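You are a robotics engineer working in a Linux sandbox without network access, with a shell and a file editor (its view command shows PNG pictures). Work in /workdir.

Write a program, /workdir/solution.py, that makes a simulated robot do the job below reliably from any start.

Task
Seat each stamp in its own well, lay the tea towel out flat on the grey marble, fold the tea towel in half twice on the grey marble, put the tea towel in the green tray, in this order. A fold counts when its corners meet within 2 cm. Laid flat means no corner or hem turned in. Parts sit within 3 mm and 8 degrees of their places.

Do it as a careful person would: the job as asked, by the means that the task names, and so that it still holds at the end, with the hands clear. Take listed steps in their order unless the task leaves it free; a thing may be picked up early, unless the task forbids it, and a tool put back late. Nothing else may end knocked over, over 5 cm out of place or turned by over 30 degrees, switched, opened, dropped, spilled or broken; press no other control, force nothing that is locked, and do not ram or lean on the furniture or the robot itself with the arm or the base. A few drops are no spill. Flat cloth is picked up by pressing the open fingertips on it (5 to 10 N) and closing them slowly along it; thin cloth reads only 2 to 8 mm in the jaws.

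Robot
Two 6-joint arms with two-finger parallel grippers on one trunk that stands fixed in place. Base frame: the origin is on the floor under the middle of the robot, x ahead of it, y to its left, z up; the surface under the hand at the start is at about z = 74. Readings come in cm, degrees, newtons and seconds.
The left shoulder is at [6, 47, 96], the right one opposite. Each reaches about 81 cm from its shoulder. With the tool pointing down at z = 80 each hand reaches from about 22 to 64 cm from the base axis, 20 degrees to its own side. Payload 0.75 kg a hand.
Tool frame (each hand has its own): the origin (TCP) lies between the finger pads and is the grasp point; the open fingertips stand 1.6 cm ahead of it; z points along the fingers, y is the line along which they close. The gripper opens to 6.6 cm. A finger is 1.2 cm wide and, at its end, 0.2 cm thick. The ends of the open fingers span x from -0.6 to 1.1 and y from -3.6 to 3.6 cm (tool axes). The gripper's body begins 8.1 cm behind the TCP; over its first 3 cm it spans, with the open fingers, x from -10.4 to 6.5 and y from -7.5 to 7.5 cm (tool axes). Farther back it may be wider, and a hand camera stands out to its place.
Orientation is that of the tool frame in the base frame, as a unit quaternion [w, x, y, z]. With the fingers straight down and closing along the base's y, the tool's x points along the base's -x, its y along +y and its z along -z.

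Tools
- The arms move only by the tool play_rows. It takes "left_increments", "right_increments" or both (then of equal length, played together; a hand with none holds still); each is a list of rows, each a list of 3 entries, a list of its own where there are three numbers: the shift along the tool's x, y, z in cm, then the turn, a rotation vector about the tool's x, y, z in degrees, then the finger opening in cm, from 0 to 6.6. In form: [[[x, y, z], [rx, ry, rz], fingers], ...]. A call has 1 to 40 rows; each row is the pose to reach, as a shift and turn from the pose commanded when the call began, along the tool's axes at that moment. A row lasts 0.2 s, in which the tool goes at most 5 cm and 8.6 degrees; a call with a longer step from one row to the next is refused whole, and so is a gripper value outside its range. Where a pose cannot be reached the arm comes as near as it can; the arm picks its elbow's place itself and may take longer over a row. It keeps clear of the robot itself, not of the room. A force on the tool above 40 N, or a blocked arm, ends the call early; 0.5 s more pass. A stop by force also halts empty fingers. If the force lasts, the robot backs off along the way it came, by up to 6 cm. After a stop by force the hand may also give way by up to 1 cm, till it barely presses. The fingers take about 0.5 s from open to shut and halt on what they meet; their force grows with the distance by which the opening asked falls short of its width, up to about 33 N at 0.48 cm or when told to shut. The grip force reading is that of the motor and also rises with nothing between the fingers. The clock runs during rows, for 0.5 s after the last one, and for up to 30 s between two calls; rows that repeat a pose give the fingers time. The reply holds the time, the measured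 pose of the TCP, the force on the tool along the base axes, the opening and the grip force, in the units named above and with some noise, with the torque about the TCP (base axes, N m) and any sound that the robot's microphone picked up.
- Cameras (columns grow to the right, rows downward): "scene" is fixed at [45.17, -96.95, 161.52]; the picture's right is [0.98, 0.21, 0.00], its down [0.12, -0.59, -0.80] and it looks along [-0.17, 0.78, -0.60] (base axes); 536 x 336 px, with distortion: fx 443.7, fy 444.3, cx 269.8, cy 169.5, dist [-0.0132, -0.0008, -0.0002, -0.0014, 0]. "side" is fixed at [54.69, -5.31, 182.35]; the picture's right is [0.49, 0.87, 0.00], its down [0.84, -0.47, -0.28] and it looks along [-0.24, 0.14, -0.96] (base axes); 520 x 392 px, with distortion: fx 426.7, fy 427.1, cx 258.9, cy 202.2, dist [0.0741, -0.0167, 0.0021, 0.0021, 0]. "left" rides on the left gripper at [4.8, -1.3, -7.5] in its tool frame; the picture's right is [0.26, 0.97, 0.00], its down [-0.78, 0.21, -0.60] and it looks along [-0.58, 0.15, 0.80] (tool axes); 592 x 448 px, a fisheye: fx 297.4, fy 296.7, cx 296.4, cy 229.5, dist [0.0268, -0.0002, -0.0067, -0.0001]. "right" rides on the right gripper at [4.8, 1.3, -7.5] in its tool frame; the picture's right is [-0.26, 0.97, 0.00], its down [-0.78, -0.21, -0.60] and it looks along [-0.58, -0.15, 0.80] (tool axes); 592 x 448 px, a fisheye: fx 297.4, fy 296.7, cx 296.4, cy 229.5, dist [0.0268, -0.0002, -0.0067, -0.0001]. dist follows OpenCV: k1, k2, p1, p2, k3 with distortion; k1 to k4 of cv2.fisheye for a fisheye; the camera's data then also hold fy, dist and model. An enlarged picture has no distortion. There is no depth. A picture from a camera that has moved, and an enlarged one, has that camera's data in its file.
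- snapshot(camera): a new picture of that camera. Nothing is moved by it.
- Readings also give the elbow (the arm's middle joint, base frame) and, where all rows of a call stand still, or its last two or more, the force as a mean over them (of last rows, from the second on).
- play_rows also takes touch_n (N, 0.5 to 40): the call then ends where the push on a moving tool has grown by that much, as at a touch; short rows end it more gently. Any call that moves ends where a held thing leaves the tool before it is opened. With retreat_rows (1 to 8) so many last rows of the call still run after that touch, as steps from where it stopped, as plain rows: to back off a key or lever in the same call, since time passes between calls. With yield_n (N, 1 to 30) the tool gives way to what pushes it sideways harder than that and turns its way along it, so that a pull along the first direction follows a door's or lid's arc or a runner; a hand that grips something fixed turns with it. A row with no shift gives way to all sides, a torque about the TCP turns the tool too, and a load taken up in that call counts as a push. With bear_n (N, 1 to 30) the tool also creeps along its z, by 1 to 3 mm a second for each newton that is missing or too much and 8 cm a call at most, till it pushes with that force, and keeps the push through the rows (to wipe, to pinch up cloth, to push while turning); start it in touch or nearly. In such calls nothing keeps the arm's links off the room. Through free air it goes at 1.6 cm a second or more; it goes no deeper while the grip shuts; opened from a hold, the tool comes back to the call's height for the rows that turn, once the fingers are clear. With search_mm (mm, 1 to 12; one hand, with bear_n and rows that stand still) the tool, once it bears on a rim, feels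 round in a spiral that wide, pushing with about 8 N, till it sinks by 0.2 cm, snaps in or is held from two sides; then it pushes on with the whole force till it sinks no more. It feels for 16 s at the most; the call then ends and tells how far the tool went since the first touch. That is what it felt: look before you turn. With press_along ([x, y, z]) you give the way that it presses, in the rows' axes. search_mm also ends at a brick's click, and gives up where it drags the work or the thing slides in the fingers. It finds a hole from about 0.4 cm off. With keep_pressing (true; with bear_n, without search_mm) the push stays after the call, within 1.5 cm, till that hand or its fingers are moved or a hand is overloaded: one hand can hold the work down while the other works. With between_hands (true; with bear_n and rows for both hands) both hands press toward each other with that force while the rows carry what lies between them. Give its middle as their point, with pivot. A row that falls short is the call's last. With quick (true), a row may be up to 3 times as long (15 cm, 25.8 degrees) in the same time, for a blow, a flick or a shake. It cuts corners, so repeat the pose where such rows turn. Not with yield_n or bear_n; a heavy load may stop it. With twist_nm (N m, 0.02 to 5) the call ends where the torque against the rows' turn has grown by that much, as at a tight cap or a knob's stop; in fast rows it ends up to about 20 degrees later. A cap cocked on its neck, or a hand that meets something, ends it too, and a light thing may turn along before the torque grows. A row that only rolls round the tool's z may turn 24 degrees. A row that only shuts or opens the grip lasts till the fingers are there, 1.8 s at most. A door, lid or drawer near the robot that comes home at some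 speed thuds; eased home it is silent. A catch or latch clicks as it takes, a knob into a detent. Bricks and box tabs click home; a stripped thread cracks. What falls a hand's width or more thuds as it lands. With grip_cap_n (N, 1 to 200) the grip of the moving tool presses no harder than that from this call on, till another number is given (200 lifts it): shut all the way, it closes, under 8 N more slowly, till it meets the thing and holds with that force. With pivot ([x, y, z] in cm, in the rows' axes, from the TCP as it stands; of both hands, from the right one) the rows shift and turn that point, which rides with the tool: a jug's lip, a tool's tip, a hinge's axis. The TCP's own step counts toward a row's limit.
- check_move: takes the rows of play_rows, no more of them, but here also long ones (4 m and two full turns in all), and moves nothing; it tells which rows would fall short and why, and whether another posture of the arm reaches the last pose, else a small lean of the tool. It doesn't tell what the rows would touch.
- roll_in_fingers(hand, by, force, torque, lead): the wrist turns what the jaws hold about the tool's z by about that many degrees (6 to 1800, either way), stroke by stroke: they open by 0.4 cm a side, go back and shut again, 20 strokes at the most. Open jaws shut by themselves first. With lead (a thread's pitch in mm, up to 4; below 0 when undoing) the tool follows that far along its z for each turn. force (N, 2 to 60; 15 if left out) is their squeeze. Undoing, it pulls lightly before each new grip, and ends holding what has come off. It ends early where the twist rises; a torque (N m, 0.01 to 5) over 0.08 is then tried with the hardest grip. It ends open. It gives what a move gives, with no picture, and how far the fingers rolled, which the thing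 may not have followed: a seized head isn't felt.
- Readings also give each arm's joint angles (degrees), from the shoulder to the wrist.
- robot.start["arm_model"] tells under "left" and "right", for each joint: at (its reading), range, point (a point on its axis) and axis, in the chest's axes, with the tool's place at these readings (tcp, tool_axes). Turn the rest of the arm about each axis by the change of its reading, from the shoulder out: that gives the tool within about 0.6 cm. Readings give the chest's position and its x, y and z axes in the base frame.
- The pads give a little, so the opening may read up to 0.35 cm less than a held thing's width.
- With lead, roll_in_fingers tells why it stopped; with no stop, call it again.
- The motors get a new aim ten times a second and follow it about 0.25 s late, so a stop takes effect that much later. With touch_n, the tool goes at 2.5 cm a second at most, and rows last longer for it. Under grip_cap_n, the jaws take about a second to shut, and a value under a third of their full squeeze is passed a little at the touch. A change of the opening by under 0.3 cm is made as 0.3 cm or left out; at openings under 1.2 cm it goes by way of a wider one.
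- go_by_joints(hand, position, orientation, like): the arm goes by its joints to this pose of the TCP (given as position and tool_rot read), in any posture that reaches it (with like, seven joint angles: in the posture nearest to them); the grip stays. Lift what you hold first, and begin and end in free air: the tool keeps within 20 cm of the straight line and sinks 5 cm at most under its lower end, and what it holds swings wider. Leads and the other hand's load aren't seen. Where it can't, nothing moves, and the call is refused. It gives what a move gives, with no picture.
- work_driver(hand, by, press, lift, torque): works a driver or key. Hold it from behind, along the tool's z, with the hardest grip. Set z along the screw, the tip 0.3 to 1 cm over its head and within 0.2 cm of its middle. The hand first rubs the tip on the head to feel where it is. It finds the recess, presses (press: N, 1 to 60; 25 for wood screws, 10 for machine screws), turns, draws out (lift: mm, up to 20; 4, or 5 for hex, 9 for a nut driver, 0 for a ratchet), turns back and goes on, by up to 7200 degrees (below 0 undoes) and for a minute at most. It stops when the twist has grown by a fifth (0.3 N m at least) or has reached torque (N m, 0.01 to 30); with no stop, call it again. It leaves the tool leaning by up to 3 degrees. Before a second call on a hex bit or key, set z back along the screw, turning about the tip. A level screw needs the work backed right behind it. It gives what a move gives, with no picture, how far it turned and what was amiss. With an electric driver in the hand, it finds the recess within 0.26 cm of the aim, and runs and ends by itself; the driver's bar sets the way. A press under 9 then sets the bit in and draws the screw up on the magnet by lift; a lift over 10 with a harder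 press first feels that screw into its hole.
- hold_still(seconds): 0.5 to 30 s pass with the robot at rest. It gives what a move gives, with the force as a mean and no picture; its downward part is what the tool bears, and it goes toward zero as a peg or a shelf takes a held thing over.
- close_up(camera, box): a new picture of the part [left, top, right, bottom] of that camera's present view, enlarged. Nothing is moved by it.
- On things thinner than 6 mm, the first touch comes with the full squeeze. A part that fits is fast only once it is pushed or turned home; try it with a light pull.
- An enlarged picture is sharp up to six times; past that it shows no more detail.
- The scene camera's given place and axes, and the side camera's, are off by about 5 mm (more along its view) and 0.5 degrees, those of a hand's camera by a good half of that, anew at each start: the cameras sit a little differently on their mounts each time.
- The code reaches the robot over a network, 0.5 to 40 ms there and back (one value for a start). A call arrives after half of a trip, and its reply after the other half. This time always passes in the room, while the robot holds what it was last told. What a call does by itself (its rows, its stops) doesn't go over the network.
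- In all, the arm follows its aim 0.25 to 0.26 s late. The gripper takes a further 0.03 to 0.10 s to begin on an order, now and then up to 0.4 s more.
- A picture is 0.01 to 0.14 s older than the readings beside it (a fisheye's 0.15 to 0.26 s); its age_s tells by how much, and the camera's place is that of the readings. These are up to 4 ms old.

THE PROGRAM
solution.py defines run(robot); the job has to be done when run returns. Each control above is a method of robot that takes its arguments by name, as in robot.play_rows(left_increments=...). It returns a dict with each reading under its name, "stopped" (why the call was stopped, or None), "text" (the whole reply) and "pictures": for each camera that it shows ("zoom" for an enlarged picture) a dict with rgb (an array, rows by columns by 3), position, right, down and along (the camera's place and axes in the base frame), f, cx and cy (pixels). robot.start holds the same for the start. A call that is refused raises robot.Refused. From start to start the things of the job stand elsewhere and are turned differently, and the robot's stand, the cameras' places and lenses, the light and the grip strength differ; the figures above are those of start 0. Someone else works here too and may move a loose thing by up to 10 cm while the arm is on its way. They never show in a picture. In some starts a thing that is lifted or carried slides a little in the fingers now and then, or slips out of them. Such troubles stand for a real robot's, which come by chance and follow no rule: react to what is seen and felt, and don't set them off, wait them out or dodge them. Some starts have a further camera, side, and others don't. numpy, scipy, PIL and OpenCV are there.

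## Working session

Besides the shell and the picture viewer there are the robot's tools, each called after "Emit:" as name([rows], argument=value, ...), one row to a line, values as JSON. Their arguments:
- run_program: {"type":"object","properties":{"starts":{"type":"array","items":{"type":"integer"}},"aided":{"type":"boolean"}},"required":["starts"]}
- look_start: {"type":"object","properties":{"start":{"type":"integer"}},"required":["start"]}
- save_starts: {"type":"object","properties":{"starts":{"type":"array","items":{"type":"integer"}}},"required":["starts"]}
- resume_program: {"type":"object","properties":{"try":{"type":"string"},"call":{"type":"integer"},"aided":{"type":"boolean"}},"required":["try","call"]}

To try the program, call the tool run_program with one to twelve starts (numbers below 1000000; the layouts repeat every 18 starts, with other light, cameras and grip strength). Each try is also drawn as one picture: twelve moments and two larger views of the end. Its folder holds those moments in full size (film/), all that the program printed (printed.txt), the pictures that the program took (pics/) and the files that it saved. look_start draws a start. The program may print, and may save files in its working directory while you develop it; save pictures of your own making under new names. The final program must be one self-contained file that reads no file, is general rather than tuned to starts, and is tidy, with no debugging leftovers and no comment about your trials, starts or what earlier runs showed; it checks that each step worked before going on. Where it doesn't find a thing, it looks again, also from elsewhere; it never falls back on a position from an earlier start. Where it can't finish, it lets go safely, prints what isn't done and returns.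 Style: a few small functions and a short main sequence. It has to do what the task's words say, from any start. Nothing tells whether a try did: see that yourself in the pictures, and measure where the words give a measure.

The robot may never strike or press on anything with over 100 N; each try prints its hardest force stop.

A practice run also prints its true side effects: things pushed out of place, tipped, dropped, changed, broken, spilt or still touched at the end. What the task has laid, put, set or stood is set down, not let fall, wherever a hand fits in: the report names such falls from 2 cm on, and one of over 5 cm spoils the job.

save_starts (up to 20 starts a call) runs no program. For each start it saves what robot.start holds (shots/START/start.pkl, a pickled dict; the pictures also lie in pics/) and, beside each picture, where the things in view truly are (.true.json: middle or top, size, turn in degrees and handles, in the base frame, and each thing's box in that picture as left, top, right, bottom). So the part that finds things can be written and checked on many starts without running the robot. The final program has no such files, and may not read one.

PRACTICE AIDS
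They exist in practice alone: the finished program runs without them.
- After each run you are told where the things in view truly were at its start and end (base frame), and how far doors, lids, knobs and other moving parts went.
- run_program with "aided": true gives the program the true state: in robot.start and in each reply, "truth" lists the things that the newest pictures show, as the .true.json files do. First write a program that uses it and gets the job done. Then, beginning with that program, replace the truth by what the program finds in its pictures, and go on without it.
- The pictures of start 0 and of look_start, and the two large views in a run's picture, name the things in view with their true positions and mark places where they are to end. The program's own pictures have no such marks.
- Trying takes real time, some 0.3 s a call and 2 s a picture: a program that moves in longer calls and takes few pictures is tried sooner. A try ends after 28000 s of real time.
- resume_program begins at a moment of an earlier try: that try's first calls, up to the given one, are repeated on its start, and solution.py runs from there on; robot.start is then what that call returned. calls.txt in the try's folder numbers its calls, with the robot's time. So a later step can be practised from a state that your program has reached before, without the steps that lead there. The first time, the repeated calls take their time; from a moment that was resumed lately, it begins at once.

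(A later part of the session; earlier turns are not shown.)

Emit:
run_program(starts=[130,132,137,217,122,131,133,138,233,224,150,230], aided=true)

```text
start 130: the program ran to its end; ended at 781 s after 435 calls; force stops 0; side effects: tea towel is still touched; picture: runs/085_start130/film.png
truly, at the start (base frame, cm): round biscuit stamp middle [29.1, -30.1, 77.2], turned -31.0 degrees; square biscuit stamp middle [36.2, -15.6, 77.2], turned 69.0 degrees; six-sided biscuit stamp middle [28.0, -21.5, 77.2], turned -75.0 degrees; oval biscuit stamp middle [34.5, -21.5, 77.2], turned -40.0 degrees; three-sided biscuit stamp middle [38.6, -27.3, 77.2], turned 175.0 degrees; diamond biscuit stamp middle [27.8, -11.7, 77.2], turned 104.0 degrees; oblong biscuit stamp middle [40.7, -21.5, 77.2], turned -80.0 degrees; tea towel middle [38.8, 14.7, 75.9], its own corners [[41.0, 0.6, 74.1], [44.5, 13.3, 74.1], [32.8, 25.9, 74.1], [35.9, 16.9, 77.2]], 21% lying open; grey marble top [41.0, 15.0, 74.0], turned -90.0 degrees; towel tray top [39.6, 49.3, 74.4], turned -90.0 degrees; drying board middle [40.5, -21.5, 74.5], turned -90.0 degrees; stamp holder middle [50.8, -21.5, 75.8], turned -90.0 degrees; skinning box front clip middle [37.0, -35.1, 74.6], turned to 0.0 degrees (shut 0.0, open 90.0); skinning box lid middle [37.0, -42.5, 75.7], turned -180.0 degrees; skinning box right clip middle [26.7, -42.5, 74.6], turned to 0.0 degrees (shut 0.0, open 90.0); skinning box left clip middle [47.3, -42.5, 74.6], turned to 0.0 degrees (shut 0.0, open 90.0)
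truly, at the end (base frame, cm): round biscuit stamp middle [29.1, -30.1, 77.2], turned -31.0 degrees; square biscuit stamp middle [36.2, -15.6, 77.2], turned 69.0 degrees; six-sided biscuit stamp middle [28.0, -21.5, 77.2], turned -75.0 degrees; oval biscuit stamp middle [34.5, -21.5, 77.2], turned -40.0 degrees; three-sided biscuit stamp middle [38.6, -27.3, 77.2], turned 175.0 degrees; diamond biscuit stamp middle [30.7, -8.0, 75.3], turned 139.0 degrees; oblong biscuit stamp middle [40.7, -21.5, 77.2], turned -80.0 degrees; tea towel middle [45.9, 15.8, 82.6], its own corners [[46.2, 22.1, 78.6], [30.6, -0.3, 74.9], [36.9, 23.2, 74.4], [52.1, 21.7, 103.2]], 33% lying open; grey marble top [41.0, 15.0, 74.0], turned -90.0 degrees; towel tray top [39.6, 49.3, 74.4], turned -90.0 degrees; drying board middle [40.5, -21.5, 74.5], turned -90.0 degrees; stamp holder middle [50.8, -21.5, 75.8], turned -90.0 degrees; skinning box front clip middle [37.0, -35.1, 74.6], turned to 0.0 degrees (shut 0.0, open 90.0); yellow t-shirt middle [65.4, 49.7, 77.1], its own corners (two of the hem, then the upper outer ends) [[68.6, 50.8, 74.9], [66.0, 51.5, 74.1], [59.6, 58.3, 74.1], [68.1, 39.7, 74.2]], the middle of its top edge [61.0, 48.0, 74.2], 21% lying open; green tray middle [39.6, 49.3, 75.1], turned -90.0 degrees
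truly, parts that move: skinning box front clip turns from 0 (shut) to 90 (open) degrees: 0 at the start, 0 to 0 on the way, 0 at the end; skinning box right clip turns from 0 (shut) to 90 (open) degrees: 0 at the start, 0 to 0 on the way, 0 at the end; skinning box left clip turns from 0 (shut) to 90 (open) degrees: 0 at the start, 0 to 0 on the way, 0 at the end; skinning box back clip turns from 0 (shut) to 90 (open) degrees: 0 at the start, 0 to 0 on the way, 0 at the end; second window handle turns from 0 (shut) to 90 (open) degrees: 0 at the start, 0 to 0 on the way, 0 at the end

start 132: the program ran to its end; ended at 780 s after 449 calls; force stops 0; side effects: tea towel is still touched; picture: runs/085_start132/film.png
truly, at the start (base frame, cm): round biscuit stamp middle [28.4, -30.8, 77.2], turned -160.0 degrees; square biscuit stamp middle [34.5, -14.3, 77.2], turned -65.0 degrees; six-sided biscuit stamp middle [28.5, -24.8, 77.2], turned 102.0 degrees; oval biscuit stamp middle [40.2, -13.2, 77.2], turned 96.0 degrees; three-sided biscuit stamp middle [35.0, -29.0, 77.2], turned -125.0 degrees; diamond biscuit stamp middle [28.0, -14.3, 77.2], turned -120.0 degrees; oblong biscuit stamp middle [35.4, -20.5, 77.2], turned -69.0 degrees; tea towel middle [42.5, 19.7, 75.9], its own corners [[41.1, 5.9, 74.1], [47.6, 18.5, 74.1], [37.0, 32.2, 74.1], [38.8, 23.2, 76.8]], 22% lying open; grey marble top [41.0, 15.0, 74.0], turned -90.0 degrees; towel tray top [39.9, 48.6, 74.4], turned -92.0 degrees; drying board middle [40.5, -21.5, 74.5], turned -90.0 degrees; stamp holder middle [50.8, -21.5, 75.8], turned -90.0 degrees; skinning box front clip middle [37.0, -35.1, 74.6], turned to 0.0 degrees (shut 0.0, open 90.0); skinning box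 lid middle [37.0, -42.5, 75.7], turned -180.0 degrees; skinning box right clip middle [26.7, -42.5, 74.6], turned to 0.0 degrees (shut 0.0, open 90.0)
truly, at the end (base frame, cm): round biscuit stamp middle [28.4, -30.8, 77.2], turned -160.0 degrees; square biscuit stamp middle [34.5, -14.3, 77.2], turned -65.0 degrees; six-sided biscuit stamp middle [28.5, -24.8, 77.2], turned 102.0 degrees; oval biscuit stamp middle [40.2, -13.2, 77.2], turned 96.0 degrees; three-sided biscuit stamp middle [35.0, -29.0, 77.2], turned -125.0 degrees; diamond biscuit stamp middle [28.0, -14.3, 77.2], turned -120.0 degrees; oblong biscuit stamp middle [35.4, -20.5, 77.2], turned -69.0 degrees; tea towel middle [47.3, 14.3, 74.5], its own corners [[55.0, 38.9, 77.7], [35.1, 3.7, 74.0], [49.0, -11.0, 76.8], [30.2, 25.3, 74.3]], 57% lying open; grey marble top [41.0, 15.0, 74.0], turned -90.0 degrees; towel tray top [39.9, 48.6, 74.4], turned -92.0 degrees; yellow t-shirt middle [65.3, 49.7, 77.1], its own corners (two of the hem, then the upper outer ends) [[68.6, 50.8, 74.9], [66.0, 51.5, 74.1], [59.6, 58.3, 74.1], [68.1, 39.7, 74.2]], the middle of its top edge [61.0, 48.0, 74.2], 21% lying open; green tray middle [39.9, 48.6, 75.1], turned -92.0 degrees; drying board middle [40.5, -21.5, 74.5], turned -90.0 degrees; stamp holder middle [50.8, -21.5, 75.8], turned -90.0 degrees; copper hopper middle [49.0, 74.5, 76.6], turned -90.0 degrees; red setting ring middle [40.5, 72.5, 74.5], turned -90.0 degrees
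truly, parts that move: skinning box front clip turns from 0 (shut) to 90 (open) degrees: 0 at the start, 0 to 0 on the way, 0 at the end; skinning box right clip turns from 0 (shut) to 90 (open) degrees: 0 at the start, 0 to 0 on the way, 0 at the end; skinning box back clip turns from 0 (shut) to 90 (open) degrees: 0 at the start, 0 to 0 on the way, 0 at the end; second window handle turns from 0 (shut) to 90 (open) degrees: 0 at the start, 0 to 0 on the way, 0 at the end; skinning box left clip turns from 0 (shut) to 90 (open) degrees: 0 at the start, 0 to 0 on the way, 0 at the end

start 137: the program ran to its end; ended at 783 s after 464 calls; force stops 0; side effects: none; picture: runs/085_start137/film.png
truly, at the start (base frame, cm): round biscuit stamp middle [27.8, -30.9, 77.2], turned 30.0 degrees; square biscuit stamp middle [35.4, -16.0, 77.2], turned -8.0 degrees; six-sided biscuit stamp middle [28.0, -21.5, 77.2], turned -75.0 degrees; oval biscuit stamp middle [33.9, -26.2, 77.2], turned -84.0 degrees; three-sided biscuit stamp middle [40.7, -30.3, 77.2], turned 64.0 degrees; diamond biscuit stamp middle [29.0, -14.8, 77.2], turned 111.0 degrees; oblong biscuit stamp middle [41.6, -20.2, 77.2], turned -113.0 degrees; tea towel middle [36.1, 17.8, 76.0], its own corners [[37.5, 4.4, 74.1], [41.8, 17.6, 74.1], [28.6, 26.4, 74.1], [32.1, 16.2, 77.8]], 20% lying open; grey marble top [41.0, 15.0, 74.0], turned -90.0 degrees; towel tray top [40.5, 49.0, 74.4], turned -88.0 degrees; drying board middle [40.5, -21.5, 74.5], turned -90.0 degrees; green tray middle [40.5, 49.0, 75.1], turned -88.0 degrees; stamp holder middle [50.8, -21.5, 75.8], turned -90.0 degrees; skinning box front clip middle [37.0, -35.1, 74.6], turned to 0.0 degrees (shut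 0.0, open 90.0); skinning box right clip middle [26.7, -42.5, 74.6], turned to 0.0 degrees (shut 0.0, open 90.0)
truly, at the end (base frame, cm): round biscuit stamp middle [27.8, -30.9, 77.2], turned 30.0 degrees; square biscuit stamp middle [35.4, -16.0, 77.2], turned -8.0 degrees; six-sided biscuit stamp middle [28.0, -21.5, 77.2], turned -75.0 degrees; oval biscuit stamp middle [33.9, -26.2, 77.2], turned -84.0 degrees; three-sided biscuit stamp middle [40.7, -30.3, 77.2], turned 64.0 degrees; diamond biscuit stamp middle [29.0, -14.8, 77.2], turned 111.0 degrees; oblong biscuit stamp middle [41.6, -20.2, 77.2], turned -113.0 degrees; tea towel middle [41.4, 13.3, 74.2], its own corners [[24.7, 33.6, 75.0], [28.0, -9.6, 74.1], [58.5, -7.6, 74.7], [54.7, 36.3, 74.2]], 97% lying open; grey marble top [41.0, 15.0, 74.0], turned -90.0 degrees; towel tray top [40.5, 49.0, 74.4], turned -88.0 degrees; stamp holder middle [50.8, -21.5, 75.8], turned -90.0 degrees; yellow t-shirt middle [65.4, 49.7, 77.1], its own corners (two of the hem, then the upper outer ends) [[68.6, 50.8, 74.9], [66.0, 51.5, 74.1], [59.6, 58.3, 74.1], [68.1, 39.7, 74.2]], the middle of its top edge [61.0, 48.0, 74.2], 21% lying open; green tray middle [40.5, 49.0, 75.1], turned -88.0 degrees; drying board middle [40.5, -21.5, 74.5], turned -90.0 degrees
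truly, parts that move: skinning box front clip turns from 0 (shut) to 90 (open) degrees: 0 at the start, 0 to 0 on the way, 0 at the end; skinning box right clip turns from 0 (shut) to 90 (open) degrees: 0 at the start, 0 to 0 on the way, 0 at the end; skinning box back clip turns from 0 (shut) to 90 (open) degrees: 0 at the start, 0 to 0 on the way, 0 at the end; second window handle turns from 0 (shut) to 90 (open) degrees: 0 at the start, 0 to 0 on the way, 0 at the end; skinning box left clip turns from 0 (shut) to 90 (open) degrees: 0 at the start, 0 to 0 on the way, 0 at the end

start 217: the program ran to its end; ended at 780 s after 477 calls; force stops 0; side effects: tea towel is still touched; picture: runs/085_start217/film.png
truly, at the start (base frame, cm): round biscuit stamp middle [28.3, -16.9, 77.2], turned 33.0 degrees; square biscuit stamp middle [36.5, -2.5, 77.2], turned -56.0 degrees; six-sided biscuit stamp middle [35.4, -11.0, 77.2], turned 71.0 degrees; oval biscuit stamp middle [40.9, -20.3, 77.2], turned -6.0 degrees; three-sided biscuit stamp middle [35.0, -19.1, 77.2], turned -125.0 degrees; diamond biscuit stamp middle [27.3, -4.8, 77.2], turned 128.0 degrees; oblong biscuit stamp middle [40.7, -11.5, 77.2], turned -80.0 degrees; tea towel middle [39.9, 30.8, 75.8], its own corners [[41.3, 16.2, 74.1], [45.8, 30.3, 74.1], [33.0, 41.7, 74.1], [35.0, 32.3, 75.6]], 21% lying open; grey marble top [41.0, 25.0, 74.0], turned -90.0 degrees; towel tray top [39.2, 56.6, 74.4], turned -83.0 degrees; drying board middle [40.5, -11.5, 74.5], turned -90.0 degrees; stamp holder middle [50.8, -11.5, 75.8], turned -90.0 degrees; skinning box front clip middle [37.0, -25.1, 74.6], turned to 0.0 degrees (shut 0.0, open 90.0); green tray middle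 [39.2, 56.6, 75.1], turned -83.0 degrees; skinning box lid middle [37.0, -32.5, 75.7], turned -180.0 degrees; skinning box right clip middle [26.7, -32.5, 74.6], turned to 0.0 degrees (shut 0.0, open 90.0)
truly, at the end (base frame, cm): round biscuit stamp middle [28.3, -16.9, 77.2], turned 33.0 degrees; square biscuit stamp middle [39.4, -6.2, 76.4], turned 128.0 degrees; six-sided biscuit stamp middle [35.4, -11.0, 77.2], turned 71.0 degrees; oval biscuit stamp middle [40.9, -20.3, 77.2], turned -6.0 degrees; three-sided biscuit stamp middle [35.0, -19.1, 77.2], turned -125.0 degrees; diamond biscuit stamp middle [27.3, -4.8, 77.2], turned 128.0 degrees; oblong biscuit stamp middle [40.7, -11.5, 77.2], turned -80.0 degrees; tea towel middle [27.4, 20.6, 91.9], its own corners [[28.2, 40.0, 107.6], [28.1, 1.1, 107.7], [25.6, -0.5, 76.6], [28.0, 42.7, 80.2]], 19% lying open; grey marble top [41.0, 25.0, 74.0], turned -90.0 degrees; towel tray top [39.2, 56.6, 74.4], turned -83.0 degrees; drying board middle [40.5, -11.5, 74.5], turned -90.0 degrees; green tray middle [39.2, 56.6, 75.1], turned -83.0 degrees; stamp holder middle [50.8, -11.5, 75.8], turned -90.0 degrees; skinning box front clip middle [37.0, -25.1, 74.6], turned to 0.0 degrees (shut 0.0, open 90.0)
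truly, parts that move: skinning box front clip turns from 0 (shut) to 90 (open) degrees: 0 at the start, 0 to 0 on the way, 0 at the end; skinning box right clip turns from 0 (shut) to 90 (open) degrees: 0 at the start, 0 to 0 on the way, 0 at the end; skinning box back clip turns from 0 (shut) to 90 (open) degrees: 0 at the start, 0 to 0 on the way, 0 at the end; skinning box left clip turns from 0 (shut) to 90 (open) degrees: 0 at the start, 0 to 0 on the way, 0 at the end; second window handle turns from 0 (shut) to 90 (open) degrees: 0 at the start, 0 to 0 on the way, 0 at the end

start 122: the program ran to its end; ended at 780 s after 437 calls; force stops 0; side effects: tea towel is still touched; picture: runs/085_start122/film.png
truly, at the start (base frame, cm): round biscuit stamp middle [28.0, -28.7, 77.2], turned -90.0 degrees; square biscuit stamp middle [41.3, -13.2, 77.2], turned -43.0 degrees; six-sided biscuit stamp middle [28.0, -21.5, 77.2], turned -75.0 degrees; oval biscuit stamp middle [34.5, -21.5, 77.2], turned -40.0 degrees; three-sided biscuit stamp middle [35.1, -13.3, 77.2], turned -162.0 degrees; diamond biscuit stamp middle [28.0, -14.3, 77.2], turned -120.0 degrees; oblong biscuit stamp middle [39.8, -29.8, 77.2], turned 3.0 degrees; tea towel middle [42.9, 23.4, 75.9], its own corners [[41.9, 9.3, 74.1], [48.6, 23.0, 74.1], [36.9, 34.3, 74.1], [35.0, 26.7, 74.5]], 20% lying open; grey marble top [41.0, 15.0, 74.0], turned -90.0 degrees; towel tray top [41.1, 48.9, 74.4], turned -87.0 degrees; drying board middle [40.5, -21.5, 74.5], turned -90.0 degrees; stamp holder middle [50.8, -21.5, 75.8], turned -90.0 degrees; skinning box front clip middle [37.0, -35.1, 74.6], turned to 0.0 degrees (shut 0.0, open 90.0); skinning box lid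 middle [37.0, -42.5, 75.7], turned -180.0 degrees; skinning box left clip middle [47.3, -42.5, 74.6], turned to 0.0 degrees (shut 0.0, open 90.0); skinning box right clip middle [26.7, -42.5, 74.6], turned to 0.0 degrees (shut 0.0, open 90.0)
truly, at the end (base frame, cm): round biscuit stamp middle [28.0, -28.7, 77.2], turned -90.0 degrees; square biscuit stamp middle [41.3, -13.2, 77.2], turned -43.0 degrees; six-sided biscuit stamp middle [28.0, -21.5, 77.2], turned -75.0 degrees; oval biscuit stamp middle [34.5, -21.5, 77.2], turned -40.0 degrees; three-sided biscuit stamp middle [35.1, -13.3, 77.2], turned -162.0 degrees; diamond biscuit stamp middle [28.0, -14.3, 77.2], turned -120.0 degrees; oblong biscuit stamp middle [39.8, -29.8, 77.2], turned 3.0 degrees; tea towel middle [18.7, -6.9, 101.5], its own corners [[18.9, -12.5, 98.0], [20.1, -11.7, 78.0], [25.0, -6.9, 87.8], [17.7, -8.6, 126.9]], 11% lying open; grey marble top [41.0, 15.0, 74.0], turned -90.0 degrees; towel tray top [41.1, 48.9, 74.4], turned -87.0 degrees; grid middle [30.5, -64.0, 76.4], turned -90.0 degrees; skinning box back clip middle [37.0, -49.8, 74.6], turned to 0.0 degrees (shut 0.0, open 90.0); skinning box right clip middle [26.7, -42.5, 74.6], turned to 0.0 degrees (shut 0.0, open 90.0); skinning box middle [46.0, -64.0, 77.5], turned -90.0 degrees; skinning box lid middle [37.0, -42.5, 75.7], turned -180.0 degrees; skinning box front clip middle [37.0, -35.1, 74.6], turned to 0.0 degrees (shut 0.0, open 90.0)
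truly, parts that move: skinning box front clip turns from 0 (shut) to 90 (open) degrees: 0 at the start, 0 to 0 on the way, 0 at the end; skinning box left clip turns from 0 (shut) to 90 (open) degrees: 0 at the start, 0 to 0 on the way, 0 at the end; skinning box right clip turns from 0 (shut) to 90 (open) degrees: 0 at the start, 0 to 0 on the way, 0 at the end; skinning box back clip turns from 0 (shut) to 90 (open) degrees: 0 at the start, 0 to 0 on the way, 0 at the end; second window handle turns from 0 (shut) to 90 (open) degrees: 0 at the start, 0 to 0 on the way, 0 at the end

start 131: the program ran to its end; ended at 782 s after 458 calls; force stops 0; side effects: tea towel is still touched; picture: runs/085_start131/film.png
truly, at the start (base frame, cm): round biscuit stamp middle [28.0, -28.7, 77.2], turned -90.0 degrees; square biscuit stamp middle [37.0, -12.3, 77.2], turned -32.0 degrees; six-sided biscuit stamp middle [28.0, -21.5, 77.2], turned -75.0 degrees; oval biscuit stamp middle [34.5, -21.5, 77.2], turned -40.0 degrees; three-sided biscuit stamp middle [35.0, -29.1, 77.2], turned -125.0 degrees; diamond biscuit stamp middle [28.3, -11.5, 77.2], turned 63.0 degrees; oblong biscuit stamp middle [40.7, -21.5, 77.2], turned -80.0 degrees; tea towel middle [40.1, 14.5, 75.9], its own corners [[42.6, 0.1, 74.1], [46.3, 14.8, 74.1], [33.4, 25.6, 74.1], [31.4, 11.6, 74.2]], 23% lying open; grey marble top [41.0, 15.0, 74.0], turned -90.0 degrees; towel tray top [40.1, 47.7, 74.4], turned -83.0 degrees; drying board middle [40.5, -21.5, 74.5], turned -90.0 degrees; stamp holder middle [50.8, -21.5, 75.8], turned -90.0 degrees; skinning box front clip middle [37.0, -35.1, 74.6], turned to 0.0 degrees (shut 0.0, open 90.0); green tray middle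 [40.1, 47.7, 75.1], turned -83.0 degrees; skinning box lid middle [37.0, -42.5, 75.7], turned -180.0 degrees; skinning box right clip middle [26.7, -42.5, 74.6], turned to 0.0 degrees (shut 0.0, open 90.0)
truly, at the end (base frame, cm): round biscuit stamp middle [28.0, -28.7, 77.2], turned -90.0 degrees; square biscuit stamp middle [37.0, -12.3, 77.2], turned -32.0 degrees; six-sided biscuit stamp middle [28.0, -21.5, 77.2], turned -75.0 degrees; oval biscuit stamp middle [34.5, -21.5, 77.2], turned -40.0 degrees; three-sided biscuit stamp middle [35.0, -29.1, 77.2], turned -125.0 degrees; diamond biscuit stamp middle [28.3, -11.5, 77.2], turned 63.0 degrees; oblong biscuit stamp middle [40.7, -21.5, 77.2], turned -80.0 degrees; tea towel middle [38.5, 7.9, 74.6], its own corners [[27.6, 23.8, 74.3], [33.2, 18.1, 74.6], [27.7, -7.3, 74.7], [27.8, -6.1, 76.0]], 47% lying open; grey marble top [41.0, 15.0, 74.0], turned -90.0 degrees; towel tray top [40.1, 47.7, 74.4], turned -83.0 degrees; stamp holder middle [50.8, -21.6, 75.8], turned -90.0 degrees; drying board middle [40.5, -21.5, 74.5], turned -90.0 degrees; green tray middle [40.1, 47.7, 75.1], turned -83.0 degrees; skinning box front clip middle [37.0, -35.1, 74.6], turned to 0.0 degrees (shut 0.0, open 90.0); yellow t-shirt middle [65.4, 49.7, 77.1], its own corners (two of the hem, then the upper outer ends) [[68.6, 50.8, 74.9], [66.0, 51.5, 74.1], [59.6, 58.3, 74.1], [68.1, 39.7, 74.2]], the middle of its top edge [61.0, 48.0, 74.2], 21% lying open; skinning box left clip middle [47.3, -42.5, 74.6], turned to 0.0 degrees (shut 0.0, open 90.0)
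truly, parts that move: skinning box front clip turns from 0 (shut) to 90 (open) degrees: 0 at the start, 0 to 0 on the way, 0 at the end; skinning box right clip turns from 0 (shut) to 90 (open) degrees: 0 at the start, 0 to 0 on the way, 0 at the end; skinning box back clip turns from 0 (shut) to 90 (open) degrees: 0 at the start, 0 to 0 on the way, 0 at the end; second window handle turns from 0 (shut) to 90 (open) degrees: 0 at the start, 0 to 0 on the way, 0 at the end; skinning box left clip turns from 0 (shut) to 90 (open) degrees: 0 at the start, 0 to 0 on the way, 0 at the end

start 133: the program ran to its end; ended at 786 s after 454 calls; force stops 0; side effects: tea towel is still touched; picture: runs/085_start133/film.png
truly, at the start (base frame, cm): round biscuit stamp middle [28.0, -28.7, 77.2], turned -90.0 degrees; square biscuit stamp middle [34.5, -14.3, 77.2], turned -65.0 degrees; six-sided biscuit stamp middle [41.8, -15.2, 77.2], turned -96.0 degrees; oval biscuit stamp middle [32.7, -20.8, 77.2], turned 84.0 degrees; three-sided biscuit stamp middle [35.0, -29.1, 77.2], turned -125.0 degrees; diamond biscuit stamp middle [28.0, -14.3, 77.2], turned -120.0 degrees; oblong biscuit stamp middle [41.0, -28.0, 77.2], turned 81.0 degrees; tea towel middle [42.4, 16.1, 76.2], its own corners [[42.5, 2.0, 74.1], [48.3, 15.3, 74.1], [36.4, 26.2, 74.1], [38.7, 16.0, 78.1]], 20% lying open; grey marble top [41.0, 15.0, 74.0], turned -90.0 degrees; towel tray top [40.4, 47.6, 74.4], turned -89.0 degrees; drying board middle [40.5, -21.5, 74.5], turned -90.0 degrees; stamp holder middle [50.8, -21.5, 75.8], turned -90.0 degrees; skinning box front clip middle [37.0, -35.1, 74.6], turned to 0.0 degrees (shut 0.0, open 90.0); skinning box lid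 middle [37.0, -42.5, 75.7], turned -180.0 degrees; skinning box right clip middle [26.7, -42.5, 74.6], turned to 0.0 degrees (shut 0.0, open 90.0); skinning box left clip middle [47.3, -42.5, 74.6], turned to 0.0 degrees (shut 0.0, open 90.0)
truly, at the end (base frame, cm): round biscuit stamp middle [28.0, -28.7, 77.2], turned -90.0 degrees; square biscuit stamp middle [34.5, -14.3, 77.2], turned -65.0 degrees; six-sided biscuit stamp middle [41.8, -15.2, 77.2], turned -96.0 degrees; oval biscuit stamp middle [32.7, -20.8, 77.2], turned 84.0 degrees; three-sided biscuit stamp middle [35.0, -29.1, 77.2], turned -125.0 degrees; diamond biscuit stamp middle [28.0, -14.3, 77.2], turned -120.0 degrees; oblong biscuit stamp middle [41.0, -28.0, 77.2], turned 81.0 degrees; tea towel middle [43.3, 11.9, 74.3], its own corners [[26.6, -7.9, 74.7], [28.7, 32.6, 75.3], [58.6, 31.0, 74.2], [57.9, -8.2, 75.2]], 89% lying open; grey marble top [41.0, 15.0, 74.0], turned -90.0 degrees; towel tray top [40.4, 47.6, 74.4], turned -89.0 degrees; stamp holder middle [50.8, -21.5, 75.8], turned -90.0 degrees; green tray middle [40.4, 47.6, 75.1], turned -89.0 degrees; drying board middle [40.5, -21.5, 74.5], turned -90.0 degrees; yellow t-shirt middle [65.4, 49.7, 77.1], its own corners (two of the hem, then the upper outer ends) [[68.6, 50.8, 74.9], [66.0, 51.5, 74.1], [59.6, 58.3, 74.1], [68.1, 39.7, 74.2]], the middle of its top edge [61.0, 48.0, 74.2], 21% lying open
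truly, parts that move: skinning box front clip turns from 0 (shut) to 90 (open) degrees: 0 at the start, 0 to 0 on the way, 0 at the end; skinning box right clip turns from 0 (shut) to 90 (open) degrees: 0 at the start, 0 to 0 on the way, 0 at the end; skinning box left clip turns from 0 (shut) to 90 (open) degrees: 0 at the start, 0 to 0 on the way, 0 at the end; skinning box back clip turns from 0 (shut) to 90 (open) degrees: 0 at the start, 0 to 0 on the way, 0 at the end; second window handle turns from 0 (shut) to 90 (open) degrees: 0 at the start, 0 to 0 on the way, 0 at the end

start 138: the program ran to its end; ended at 780 s after 463 calls; force stops 0; side effects: tea towel is still touched; picture: runs/085_start138/film.png
truly, at the start (base frame, cm): round biscuit stamp middle [27.1, -26.4, 77.2], turned -32.0 degrees; square biscuit stamp middle [41.4, -15.5, 77.2], turned -179.0 degrees; six-sided biscuit stamp middle [41.4, -28.4, 77.2], turned -1.0 degrees; oval biscuit stamp middle [34.5, -21.5, 77.2], turned -40.0 degrees; three-sided biscuit stamp middle [33.3, -29.0, 77.2], turned -171.0 degrees; diamond biscuit stamp middle [28.0, -14.3, 77.2], turned -120.0 degrees; oblong biscuit stamp middle [40.7, -21.5, 77.2], turned -80.0 degrees; tea towel middle [40.5, 22.2, 75.9], its own corners [[41.2, 8.1, 74.1], [46.8, 20.7, 74.1], [35.6, 32.8, 74.1], [34.4, 24.4, 75.4]], 21% lying open; grey marble top [41.0, 15.0, 74.0], turned -90.0 degrees; towel tray top [40.1, 47.8, 74.4], turned -93.0 degrees; green tray middle [40.1, 47.8, 75.1], turned -93.0 degrees; drying board middle [40.5, -21.5, 74.5], turned -90.0 degrees; stamp holder middle [50.8, -21.5, 75.8], turned -90.0 degrees
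truly, at the end (base frame, cm): round biscuit stamp middle [27.1, -26.4, 77.2], turned -32.0 degrees; square biscuit stamp middle [41.4, -15.5, 77.2], turned -179.0 degrees; six-sided biscuit stamp middle [41.4, -28.4, 77.2], turned -1.0 degrees; oval biscuit stamp middle [34.5, -21.5, 77.2], turned -40.0 degrees; three-sided biscuit stamp middle [33.3, -29.0, 77.2], turned -171.0 degrees; diamond biscuit stamp middle [28.0, -14.3, 77.2], turned -120.0 degrees; oblong biscuit stamp middle [40.7, -21.5, 77.2], turned -80.0 degrees; tea towel middle [28.5, 6.7, 99.9], its own corners [[30.5, -13.8, 94.2], [22.7, 11.4, 93.6], [26.3, 32.6, 107.4], [25.8, -4.9, 93.6]], 18% lying open; grey marble top [41.0, 15.0, 74.0], turned -90.0 degrees; towel tray top [40.1, 47.8, 74.4], turned -93.0 degrees; drying board middle [40.5, -21.5, 74.5], turned -90.0 degrees; green tray middle [40.1, 47.8, 75.1], turned -93.0 degrees; stamp holder middle [50.8, -21.5, 75.8], turned -90.0 degrees
truly, parts that move: skinning box back clip turns from 0 (shut) to 90 (open) degrees: 0 at the start, 0 to 0 on the way, 0 at the end; skinning box right clip turns from 0 (shut) to 90 (open) degrees: 0 at the start, 0 to 0 on the way, 0 at the end; skinning box front clip turns from 0 (shut) to 90 (open) degrees: 0 at the start, 0 to 0 on the way, 0 at the end; second window handle turns from 0 (shut) to 90 (open) degrees: 0 at the start, 0 to 0 on the way, 0 at the end; skinning box left clip turns from 0 (shut) to 90 (open) degrees: 0 at the start, 0 to 0 on the way, 0 at the end

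start 233: the program ran to its end; ended at 780 s after 462 calls; force stops 0; side effects: tea towel is still touched; picture: runs/085_start233/film.png
truly, at the start (base frame, cm): round biscuit stamp middle [28.0, -28.7, 77.2], turned -90.0 degrees; square biscuit stamp middle [35.9, -11.6, 77.2], turned -72.0 degrees; six-sided biscuit stamp middle [32.0, -20.7, 77.2], turned -94.0 degrees; oval biscuit stamp middle [41.4, -28.2, 77.2], turned 171.0 degrees; three-sided biscuit stamp middle [35.0, -29.1, 77.2], turned -125.0 degrees; diamond biscuit stamp middle [28.0, -14.3, 77.2], turned -120.0 degrees; oblong biscuit stamp middle [38.9, -22.0, 77.2], turned 153.0 degrees; tea towel middle [34.9, 23.1, 75.9], its own corners [[37.4, 9.1, 74.1], [41.1, 23.6, 74.2], [27.9, 33.9, 74.1], [30.0, 25.8, 76.5]], 21% lying open; grey marble top [41.0, 15.0, 74.0], turned -90.0 degrees; towel tray top [39.2, 48.5, 74.4], turned -94.0 degrees; drying board middle [40.5, -21.5, 74.5], turned -90.0 degrees; stamp holder middle [50.8, -21.5, 75.8], turned -90.0 degrees; skinning box front clip middle [37.0, -35.1, 74.6], turned to 0.0 degrees (shut 0.0, open 90.0); green tray middle [39.2, 48.5, 75.1], turned -94.0 degrees; skinning box lid middle [37.0, -42.5, 75.7], turned -180.0 degrees; skinning box right clip middle [26.7, -42.5, 74.6], turned to 0.0 degrees (shut 0.0, open 90.0)
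truly, at the end (base frame, cm): round biscuit stamp middle [28.0, -28.7, 77.2], turned -90.0 degrees; square biscuit stamp middle [35.9, -11.6, 77.2], turned -72.0 degrees; six-sided biscuit stamp middle [32.0, -20.7, 77.2], turned -94.0 degrees; oval biscuit stamp middle [41.4, -28.2, 77.2], turned 171.0 degrees; three-sided biscuit stamp middle [35.0, -29.1, 77.2], turned -125.0 degrees; diamond biscuit stamp middle [28.0, -14.3, 77.2], turned -120.0 degrees; oblong biscuit stamp middle [38.9, -22.0, 77.2], turned 153.0 degrees; tea towel middle [41.7, 12.1, 74.3], its own corners [[56.5, 34.6, 74.9], [55.3, -9.2, 77.2], [26.9, -10.2, 74.4], [25.6, 34.0, 74.1]], 97% lying open; grey marble top [41.0, 15.0, 74.0], turned -90.0 degrees; towel tray top [39.2, 48.5, 74.4], turned -94.0 degrees; stamp holder middle [50.8, -21.5, 75.8], turned -90.0 degrees; drying board middle [40.5, -21.5, 74.5], turned -90.0 degrees; yellow t-shirt middle [65.4, 49.7, 77.1], its own corners (two of the hem, then the upper outer ends) [[68.6, 50.8, 74.9], [66.0, 51.5, 74.1], [59.6, 58.3, 74.1], [68.1, 39.7, 74.2]], the middle of its top edge [61.0, 48.0, 74.2], 21% lying open; green tray middle [39.2, 48.5, 75.1], turned -94.0 degrees; skinning box front clip middle [37.0, -35.1, 74.6], turned to 0.0 degrees (shut 0.0, open 90.0); skinning box left clip middle [47.3, -42.5, 74.6], turned to 0.0 degrees (shut 0.0, open 90.0)
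truly, parts that move: skinning box front clip turns from 0 (shut) to 90 (open) degrees: 0 at the start, 0 to 0 on the way, 0 at the end; skinning box right clip turns from 0 (shut) to 90 (open) degrees: 0 at the start, 0 to 0 on the way, 0 at the end; skinning box back clip turns from 0 (shut) to 90 (open) degrees: 0 at the start, 0 to 0 on the way, 0 at the end; second window handle turns from 0 (shut) to 90 (open) degrees: 0 at the start, 0 to 0 on the way, 0 at the end; skinning box left clip turns from 0 (shut) to 90 (open) degrees: 0 at the start, 0 to 0 on the way, 0 at the end

start 224: the program ran to its end; ended at 785 s after 464 calls; force stops 0; side effects: tea towel is still touched; picture: runs/085_start224/film.png
truly, at the start (base frame, cm): round biscuit stamp middle [28.0, -38.7, 77.2], turned -90.0 degrees; square biscuit stamp middle [34.5, -24.3, 77.2], turned -65.0 degrees; six-sided biscuit stamp middle [28.0, -31.5, 77.2], turned -75.0 degrees; oval biscuit stamp middle [34.5, -31.5, 77.2], turned -40.0 degrees; three-sided biscuit stamp middle [35.0, -39.1, 77.2], turned -125.0 degrees; diamond biscuit stamp middle [28.0, -24.3, 77.2], turned -120.0 degrees; oblong biscuit stamp middle [40.7, -27.4, 77.2], turned 66.0 degrees; tea towel middle [36.1, 6.6, 76.0], its own corners [[38.2, -7.8, 74.1], [41.7, 5.4, 74.1], [28.4, 16.1, 74.1], [32.7, 9.0, 77.0]], 21% lying open; grey marble top [41.0, 5.0, 74.0], turned -90.0 degrees; towel tray top [40.8, 36.4, 74.4], turned -88.0 degrees; drying board middle [40.5, -31.5, 74.5], turned -90.0 degrees; stamp holder middle [50.8, -31.5, 75.8], turned -90.0 degrees; skinning box front clip middle [37.0, -45.1, 74.6], turned to 0.0 degrees (shut 0.0, open 90.0); skinning box lid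 middle [37.0, -52.5, 75.7], turned -180.0 degrees; skinning box left clip middle [47.3, -52.5, 74.6], turned to 0.0 degrees (shut 0.0, open 90.0); skinning box right clip middle [26.7, -52.5, 74.6], turned to 0.0 degrees (shut 0.0, open 90.0)
truly, at the end (base frame, cm): round biscuit stamp middle [28.0, -38.7, 77.2], turned -90.0 degrees; square biscuit stamp middle [36.2, -28.0, 76.4], turned 114.0 degrees; six-sided biscuit stamp middle [28.0, -31.5, 77.2], turned -75.0 degrees; oval biscuit stamp middle [34.5, -31.6, 77.2], turned -42.0 degrees; three-sided biscuit stamp middle [35.0, -39.1, 77.2], turned -125.0 degrees; diamond biscuit stamp middle [28.0, -24.3, 77.2], turned -120.0 degrees; oblong biscuit stamp middle [40.7, -27.4, 77.2], turned 66.0 degrees; tea towel middle [36.1, -11.8, 75.5], its own corners [[20.7, 5.6, 74.1], [30.7, -34.0, 80.0], [28.4, -22.2, 79.5], [49.6, 8.9, 77.4]], 56% lying open; grey marble top [41.0, 5.0, 74.0], turned -90.0 degrees; towel tray top [40.8, 36.4, 74.4], turned -88.0 degrees; green tray middle [40.8, 36.4, 75.1], turned -88.0 degrees; drying board middle [40.5, -31.5, 74.5], turned -90.0 degrees; skinning box front clip middle [37.0, -45.1, 74.6], turned to 0.0 degrees (shut 0.0, open 90.0); red setting ring middle [40.5, 62.5, 74.5], turned -90.0 degrees; stamp holder middle [50.8, -31.5, 75.8], turned -90.0 degrees; skinning box right clip middle [26.7, -52.5, 74.6], turned to 0.0 degrees (shut 0.0, open 90.0)
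truly, parts that move: skinning box front clip turns from 0 (shut) to 90 (open) degrees: 0 at the start, 0 to 0 on the way, 0 at the end; skinning box left clip turns from 0 (shut) to 90 (open) degrees: 0 at the start, 0 to 0 on the way, 0 at the end; skinning box right clip turns from 0 (shut) to 90 (open) degrees: 0 at the start, 0 to 0 on the way, 0 at the end; skinning box back clip turns from 0 (shut) to 90 (open) degrees: 0 at the start, 0 to 0 on the way, 0 at the end; second window handle turns from 0 (shut) to 90 (open) degrees: 0 at the start, 0 to 0 on the way, 0 at the end

start 150: the program ran to its end; ended at 785 s after 498 calls; force stops 0; side effects: tea towel is still touched; picture: runs/085_start150/film.png
truly, at the start (base frame, cm): round biscuit stamp middle [28.4, -30.8, 77.2], turned -160.0 degrees; square biscuit stamp middle [34.5, -14.3, 77.2], turned -65.0 degrees; six-sided biscuit stamp middle [28.5, -24.8, 77.2], turned 102.0 degrees; oval biscuit stamp middle [40.2, -13.2, 77.2], turned 96.0 degrees; three-sided biscuit stamp middle [35.0, -29.1, 77.2], turned -125.0 degrees; diamond biscuit stamp middle [28.0, -14.3, 77.2], turned -120.0 degrees; oblong biscuit stamp middle [35.4, -20.5, 77.2], turned -69.0 degrees; tea towel middle [42.5, 19.7, 75.9], its own corners [[41.1, 5.9, 74.1], [47.6, 18.4, 74.1], [37.0, 32.1, 74.1], [38.9, 23.2, 76.8]], 22% lying open; grey marble top [41.0, 15.0, 74.0], turned -90.0 degrees; towel tray top [39.9, 48.6, 74.4], turned -92.0 degrees; drying board middle [40.5, -21.5, 74.5], turned -90.0 degrees; stamp holder middle [50.8, -21.5, 75.8], turned -90.0 degrees; skinning box front clip middle [37.0, -35.1, 74.6], turned to 0.0 degrees (shut 0.0, open 90.0); green tray middle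 [39.9, 48.6, 75.1], turned -92.0 degrees; skinning box lid middle [37.0, -42.5, 75.7], turned -180.0 degrees; skinning box right clip middle [26.7, -42.5, 74.6], turned to 0.0 degrees (shut 0.0, open 90.0)
truly, at the end (base frame, cm): round biscuit stamp middle [53.5, -14.0, 78.0], turned -158.0 degrees; square biscuit stamp middle [53.5, -19.0, 78.0], turned -90.0 degrees; six-sided biscuit stamp middle [53.6, -24.0, 78.0], turned 90.0 degrees; oval biscuit stamp middle [53.6, -29.0, 78.0], turned 92.0 degrees; three-sided biscuit stamp middle [48.3, -15.3, 78.0], turned -90.0 degrees; diamond biscuit stamp middle [48.0, -21.5, 78.0], turned -90.0 degrees; oblong biscuit stamp middle [48.0, -27.8, 78.0], turned -90.0 degrees; tea towel middle [47.6, 15.8, 75.4], its own corners [[40.5, 15.0, 74.1], [37.1, 13.4, 74.1], [38.1, 8.8, 74.3], [40.0, 8.1, 76.0]], 19% lying open; grey marble top [41.0, 15.0, 74.0], turned -90.0 degrees; towel tray top [39.9, 48.6, 74.4], turned -92.0 degrees; stamp holder middle [50.8, -21.5, 75.8], turned -90.0 degrees; grid middle [30.5, -64.0, 76.4], turned -90.0 degrees; drying board middle [40.5, -21.5, 74.5], turned -90.0 degrees; skinning box back clip middle [37.0, -49.9, 74.6], turned to 0.0 degrees (shut 0.0, open 90.0); skinning box right clip middle [26.7, -42.5, 74.6], turned to 0.0 degrees (shut 0.0, open 90.0); skinning box middle [46.0, -64.0, 77.5], turned -90.0 degrees
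truly, parts that move: skinning box front clip turns from 0 (shut) to 90 (open) degrees: 0 at the start, 0 to 0 on the way, 0 at the end; skinning box right clip turns from 0 (shut) to 90 (open) degrees: 0 at the start, 0 to 0 on the way, 0 at the end; skinning box back clip turns from 0 (shut) to 90 (open) degrees: 0 at the start, 0 to 0 on the way, 0 at the end; skinning box left clip turns from 0 (shut) to 90 (open) degrees: 0 at the start, 0 to 0 on the way, 0 at the end; second window handle turns from 0 (shut) to 90 (open) degrees: 0 at the start, 0 to 0 on the way, 0 at the end

start 230: the program ran to its end; ended at 781 s after 512 calls; force stops 0; side effects: tea towel is still touched; picture: runs/085_start230/film.png
truly, at the start (base frame, cm): round biscuit stamp middle [28.0, -28.7, 77.2], turned -90.0 degrees; square biscuit stamp middle [41.3, -13.2, 77.2], turned -43.0 degrees; six-sided biscuit stamp middle [28.0, -21.5, 77.2], turned -75.0 degrees; oval biscuit stamp middle [34.5, -21.5, 77.2], turned -40.0 degrees; three-sided biscuit stamp middle [35.1, -13.3, 77.2], turned -162.0 degrees; diamond biscuit stamp middle [28.0, -14.3, 77.2], turned -120.0 degrees; oblong biscuit stamp middle [39.8, -29.8, 77.2], turned 3.0 degrees; tea towel middle [42.9, 23.4, 75.9], its own corners [[41.9, 9.3, 74.1], [48.7, 23.0, 74.1], [36.9, 34.3, 74.1], [35.0, 26.7, 74.5]], 20% lying open; grey marble top [41.0, 15.0, 74.0], turned -90.0 degrees; towel tray top [41.1, 48.9, 74.4], turned -87.0 degrees; drying board middle [40.5, -21.5, 74.5], turned -90.0 degrees; stamp holder middle [50.8, -21.5, 75.8], turned -90.0 degrees; skinning box front clip middle [37.0, -35.1, 74.6], turned to 0.0 degrees (shut 0.0, open 90.0); green tray middle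 [41.1, 48.9, 75.1], turned -87.0 degrees; skinning box lid middle [37.0, -42.5, 75.7], turned -180.0 degrees; skinning box right clip middle [26.7, -42.5, 74.6], turned to 0.0 degrees (shut 0.0, open 90.0)
truly, at the end (base frame, cm): round biscuit stamp middle [53.7, -13.9, 78.0], turned -90.0 degrees; square biscuit stamp middle [53.7, -19.0, 78.0], turned 0.0 degrees; six-sided biscuit stamp middle [53.6, -24.0, 78.0], turned -90.0 degrees; oval biscuit stamp middle [53.7, -28.9, 78.0], turned -92.0 degrees; three-sided biscuit stamp middle [47.7, -15.8, 78.0], turned 150.0 degrees; diamond biscuit stamp middle [48.2, -21.4, 78.0], turned -90.0 degrees; oblong biscuit stamp middle [48.2, -27.9, 78.0], turned 90.0 degrees; tea towel middle [47.9, 14.0, 74.7], its own corners [[34.8, 3.0, 74.2], [53.3, 38.2, 77.8], [31.4, 26.5, 74.2], [47.6, -10.3, 74.2]], 54% lying open; grey marble top [41.0, 15.0, 74.0], turned -90.0 degrees; towel tray top [41.1, 48.9, 74.4], turned -87.0 degrees; yellow t-shirt middle [65.4, 49.7, 77.1], its own corners (two of the hem, then the upper outer ends) [[68.6, 50.8, 74.9], [66.0, 51.5, 74.1], [59.6, 58.3, 74.1], [68.1, 39.7, 74.2]], the middle of its top edge [61.0, 48.0, 74.2], 21% lying open; green tray middle [41.1, 48.9, 75.1], turned -87.0 degrees; drying board middle [40.5, -21.5, 74.5], turned -90.0 degrees; stamp holder middle [50.9, -21.4, 75.8], turned -90.0 degrees; copper hopper middle [49.0, 74.5, 76.6], turned -90.0 degrees; red setting ring middle [40.5, 72.5, 74.5], turned -90.0 degrees
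truly, parts that move: skinning box front clip turns from 0 (shut) to 90 (open) degrees: 0 at the start, 0 to 0 on the way, 0 at the end; skinning box right clip turns from 0 (shut) to 90 (open) degrees: 0 at the start, 0 to 0 on the way, 0 at the end; skinning box back clip turns from 0 (shut) to 90 (open) degrees: 0 at the start, 0 to 0 on the way, 0 at the end; skinning box left clip turns from 0 (shut) to 90 (open) degrees: 0 at the start, 0 to 0 on the way, 0 at the end; second window handle turns from 0 (shut) to 90 (open) degrees: 0 at the start, 0 to 0 on the way, 0 at the end
```

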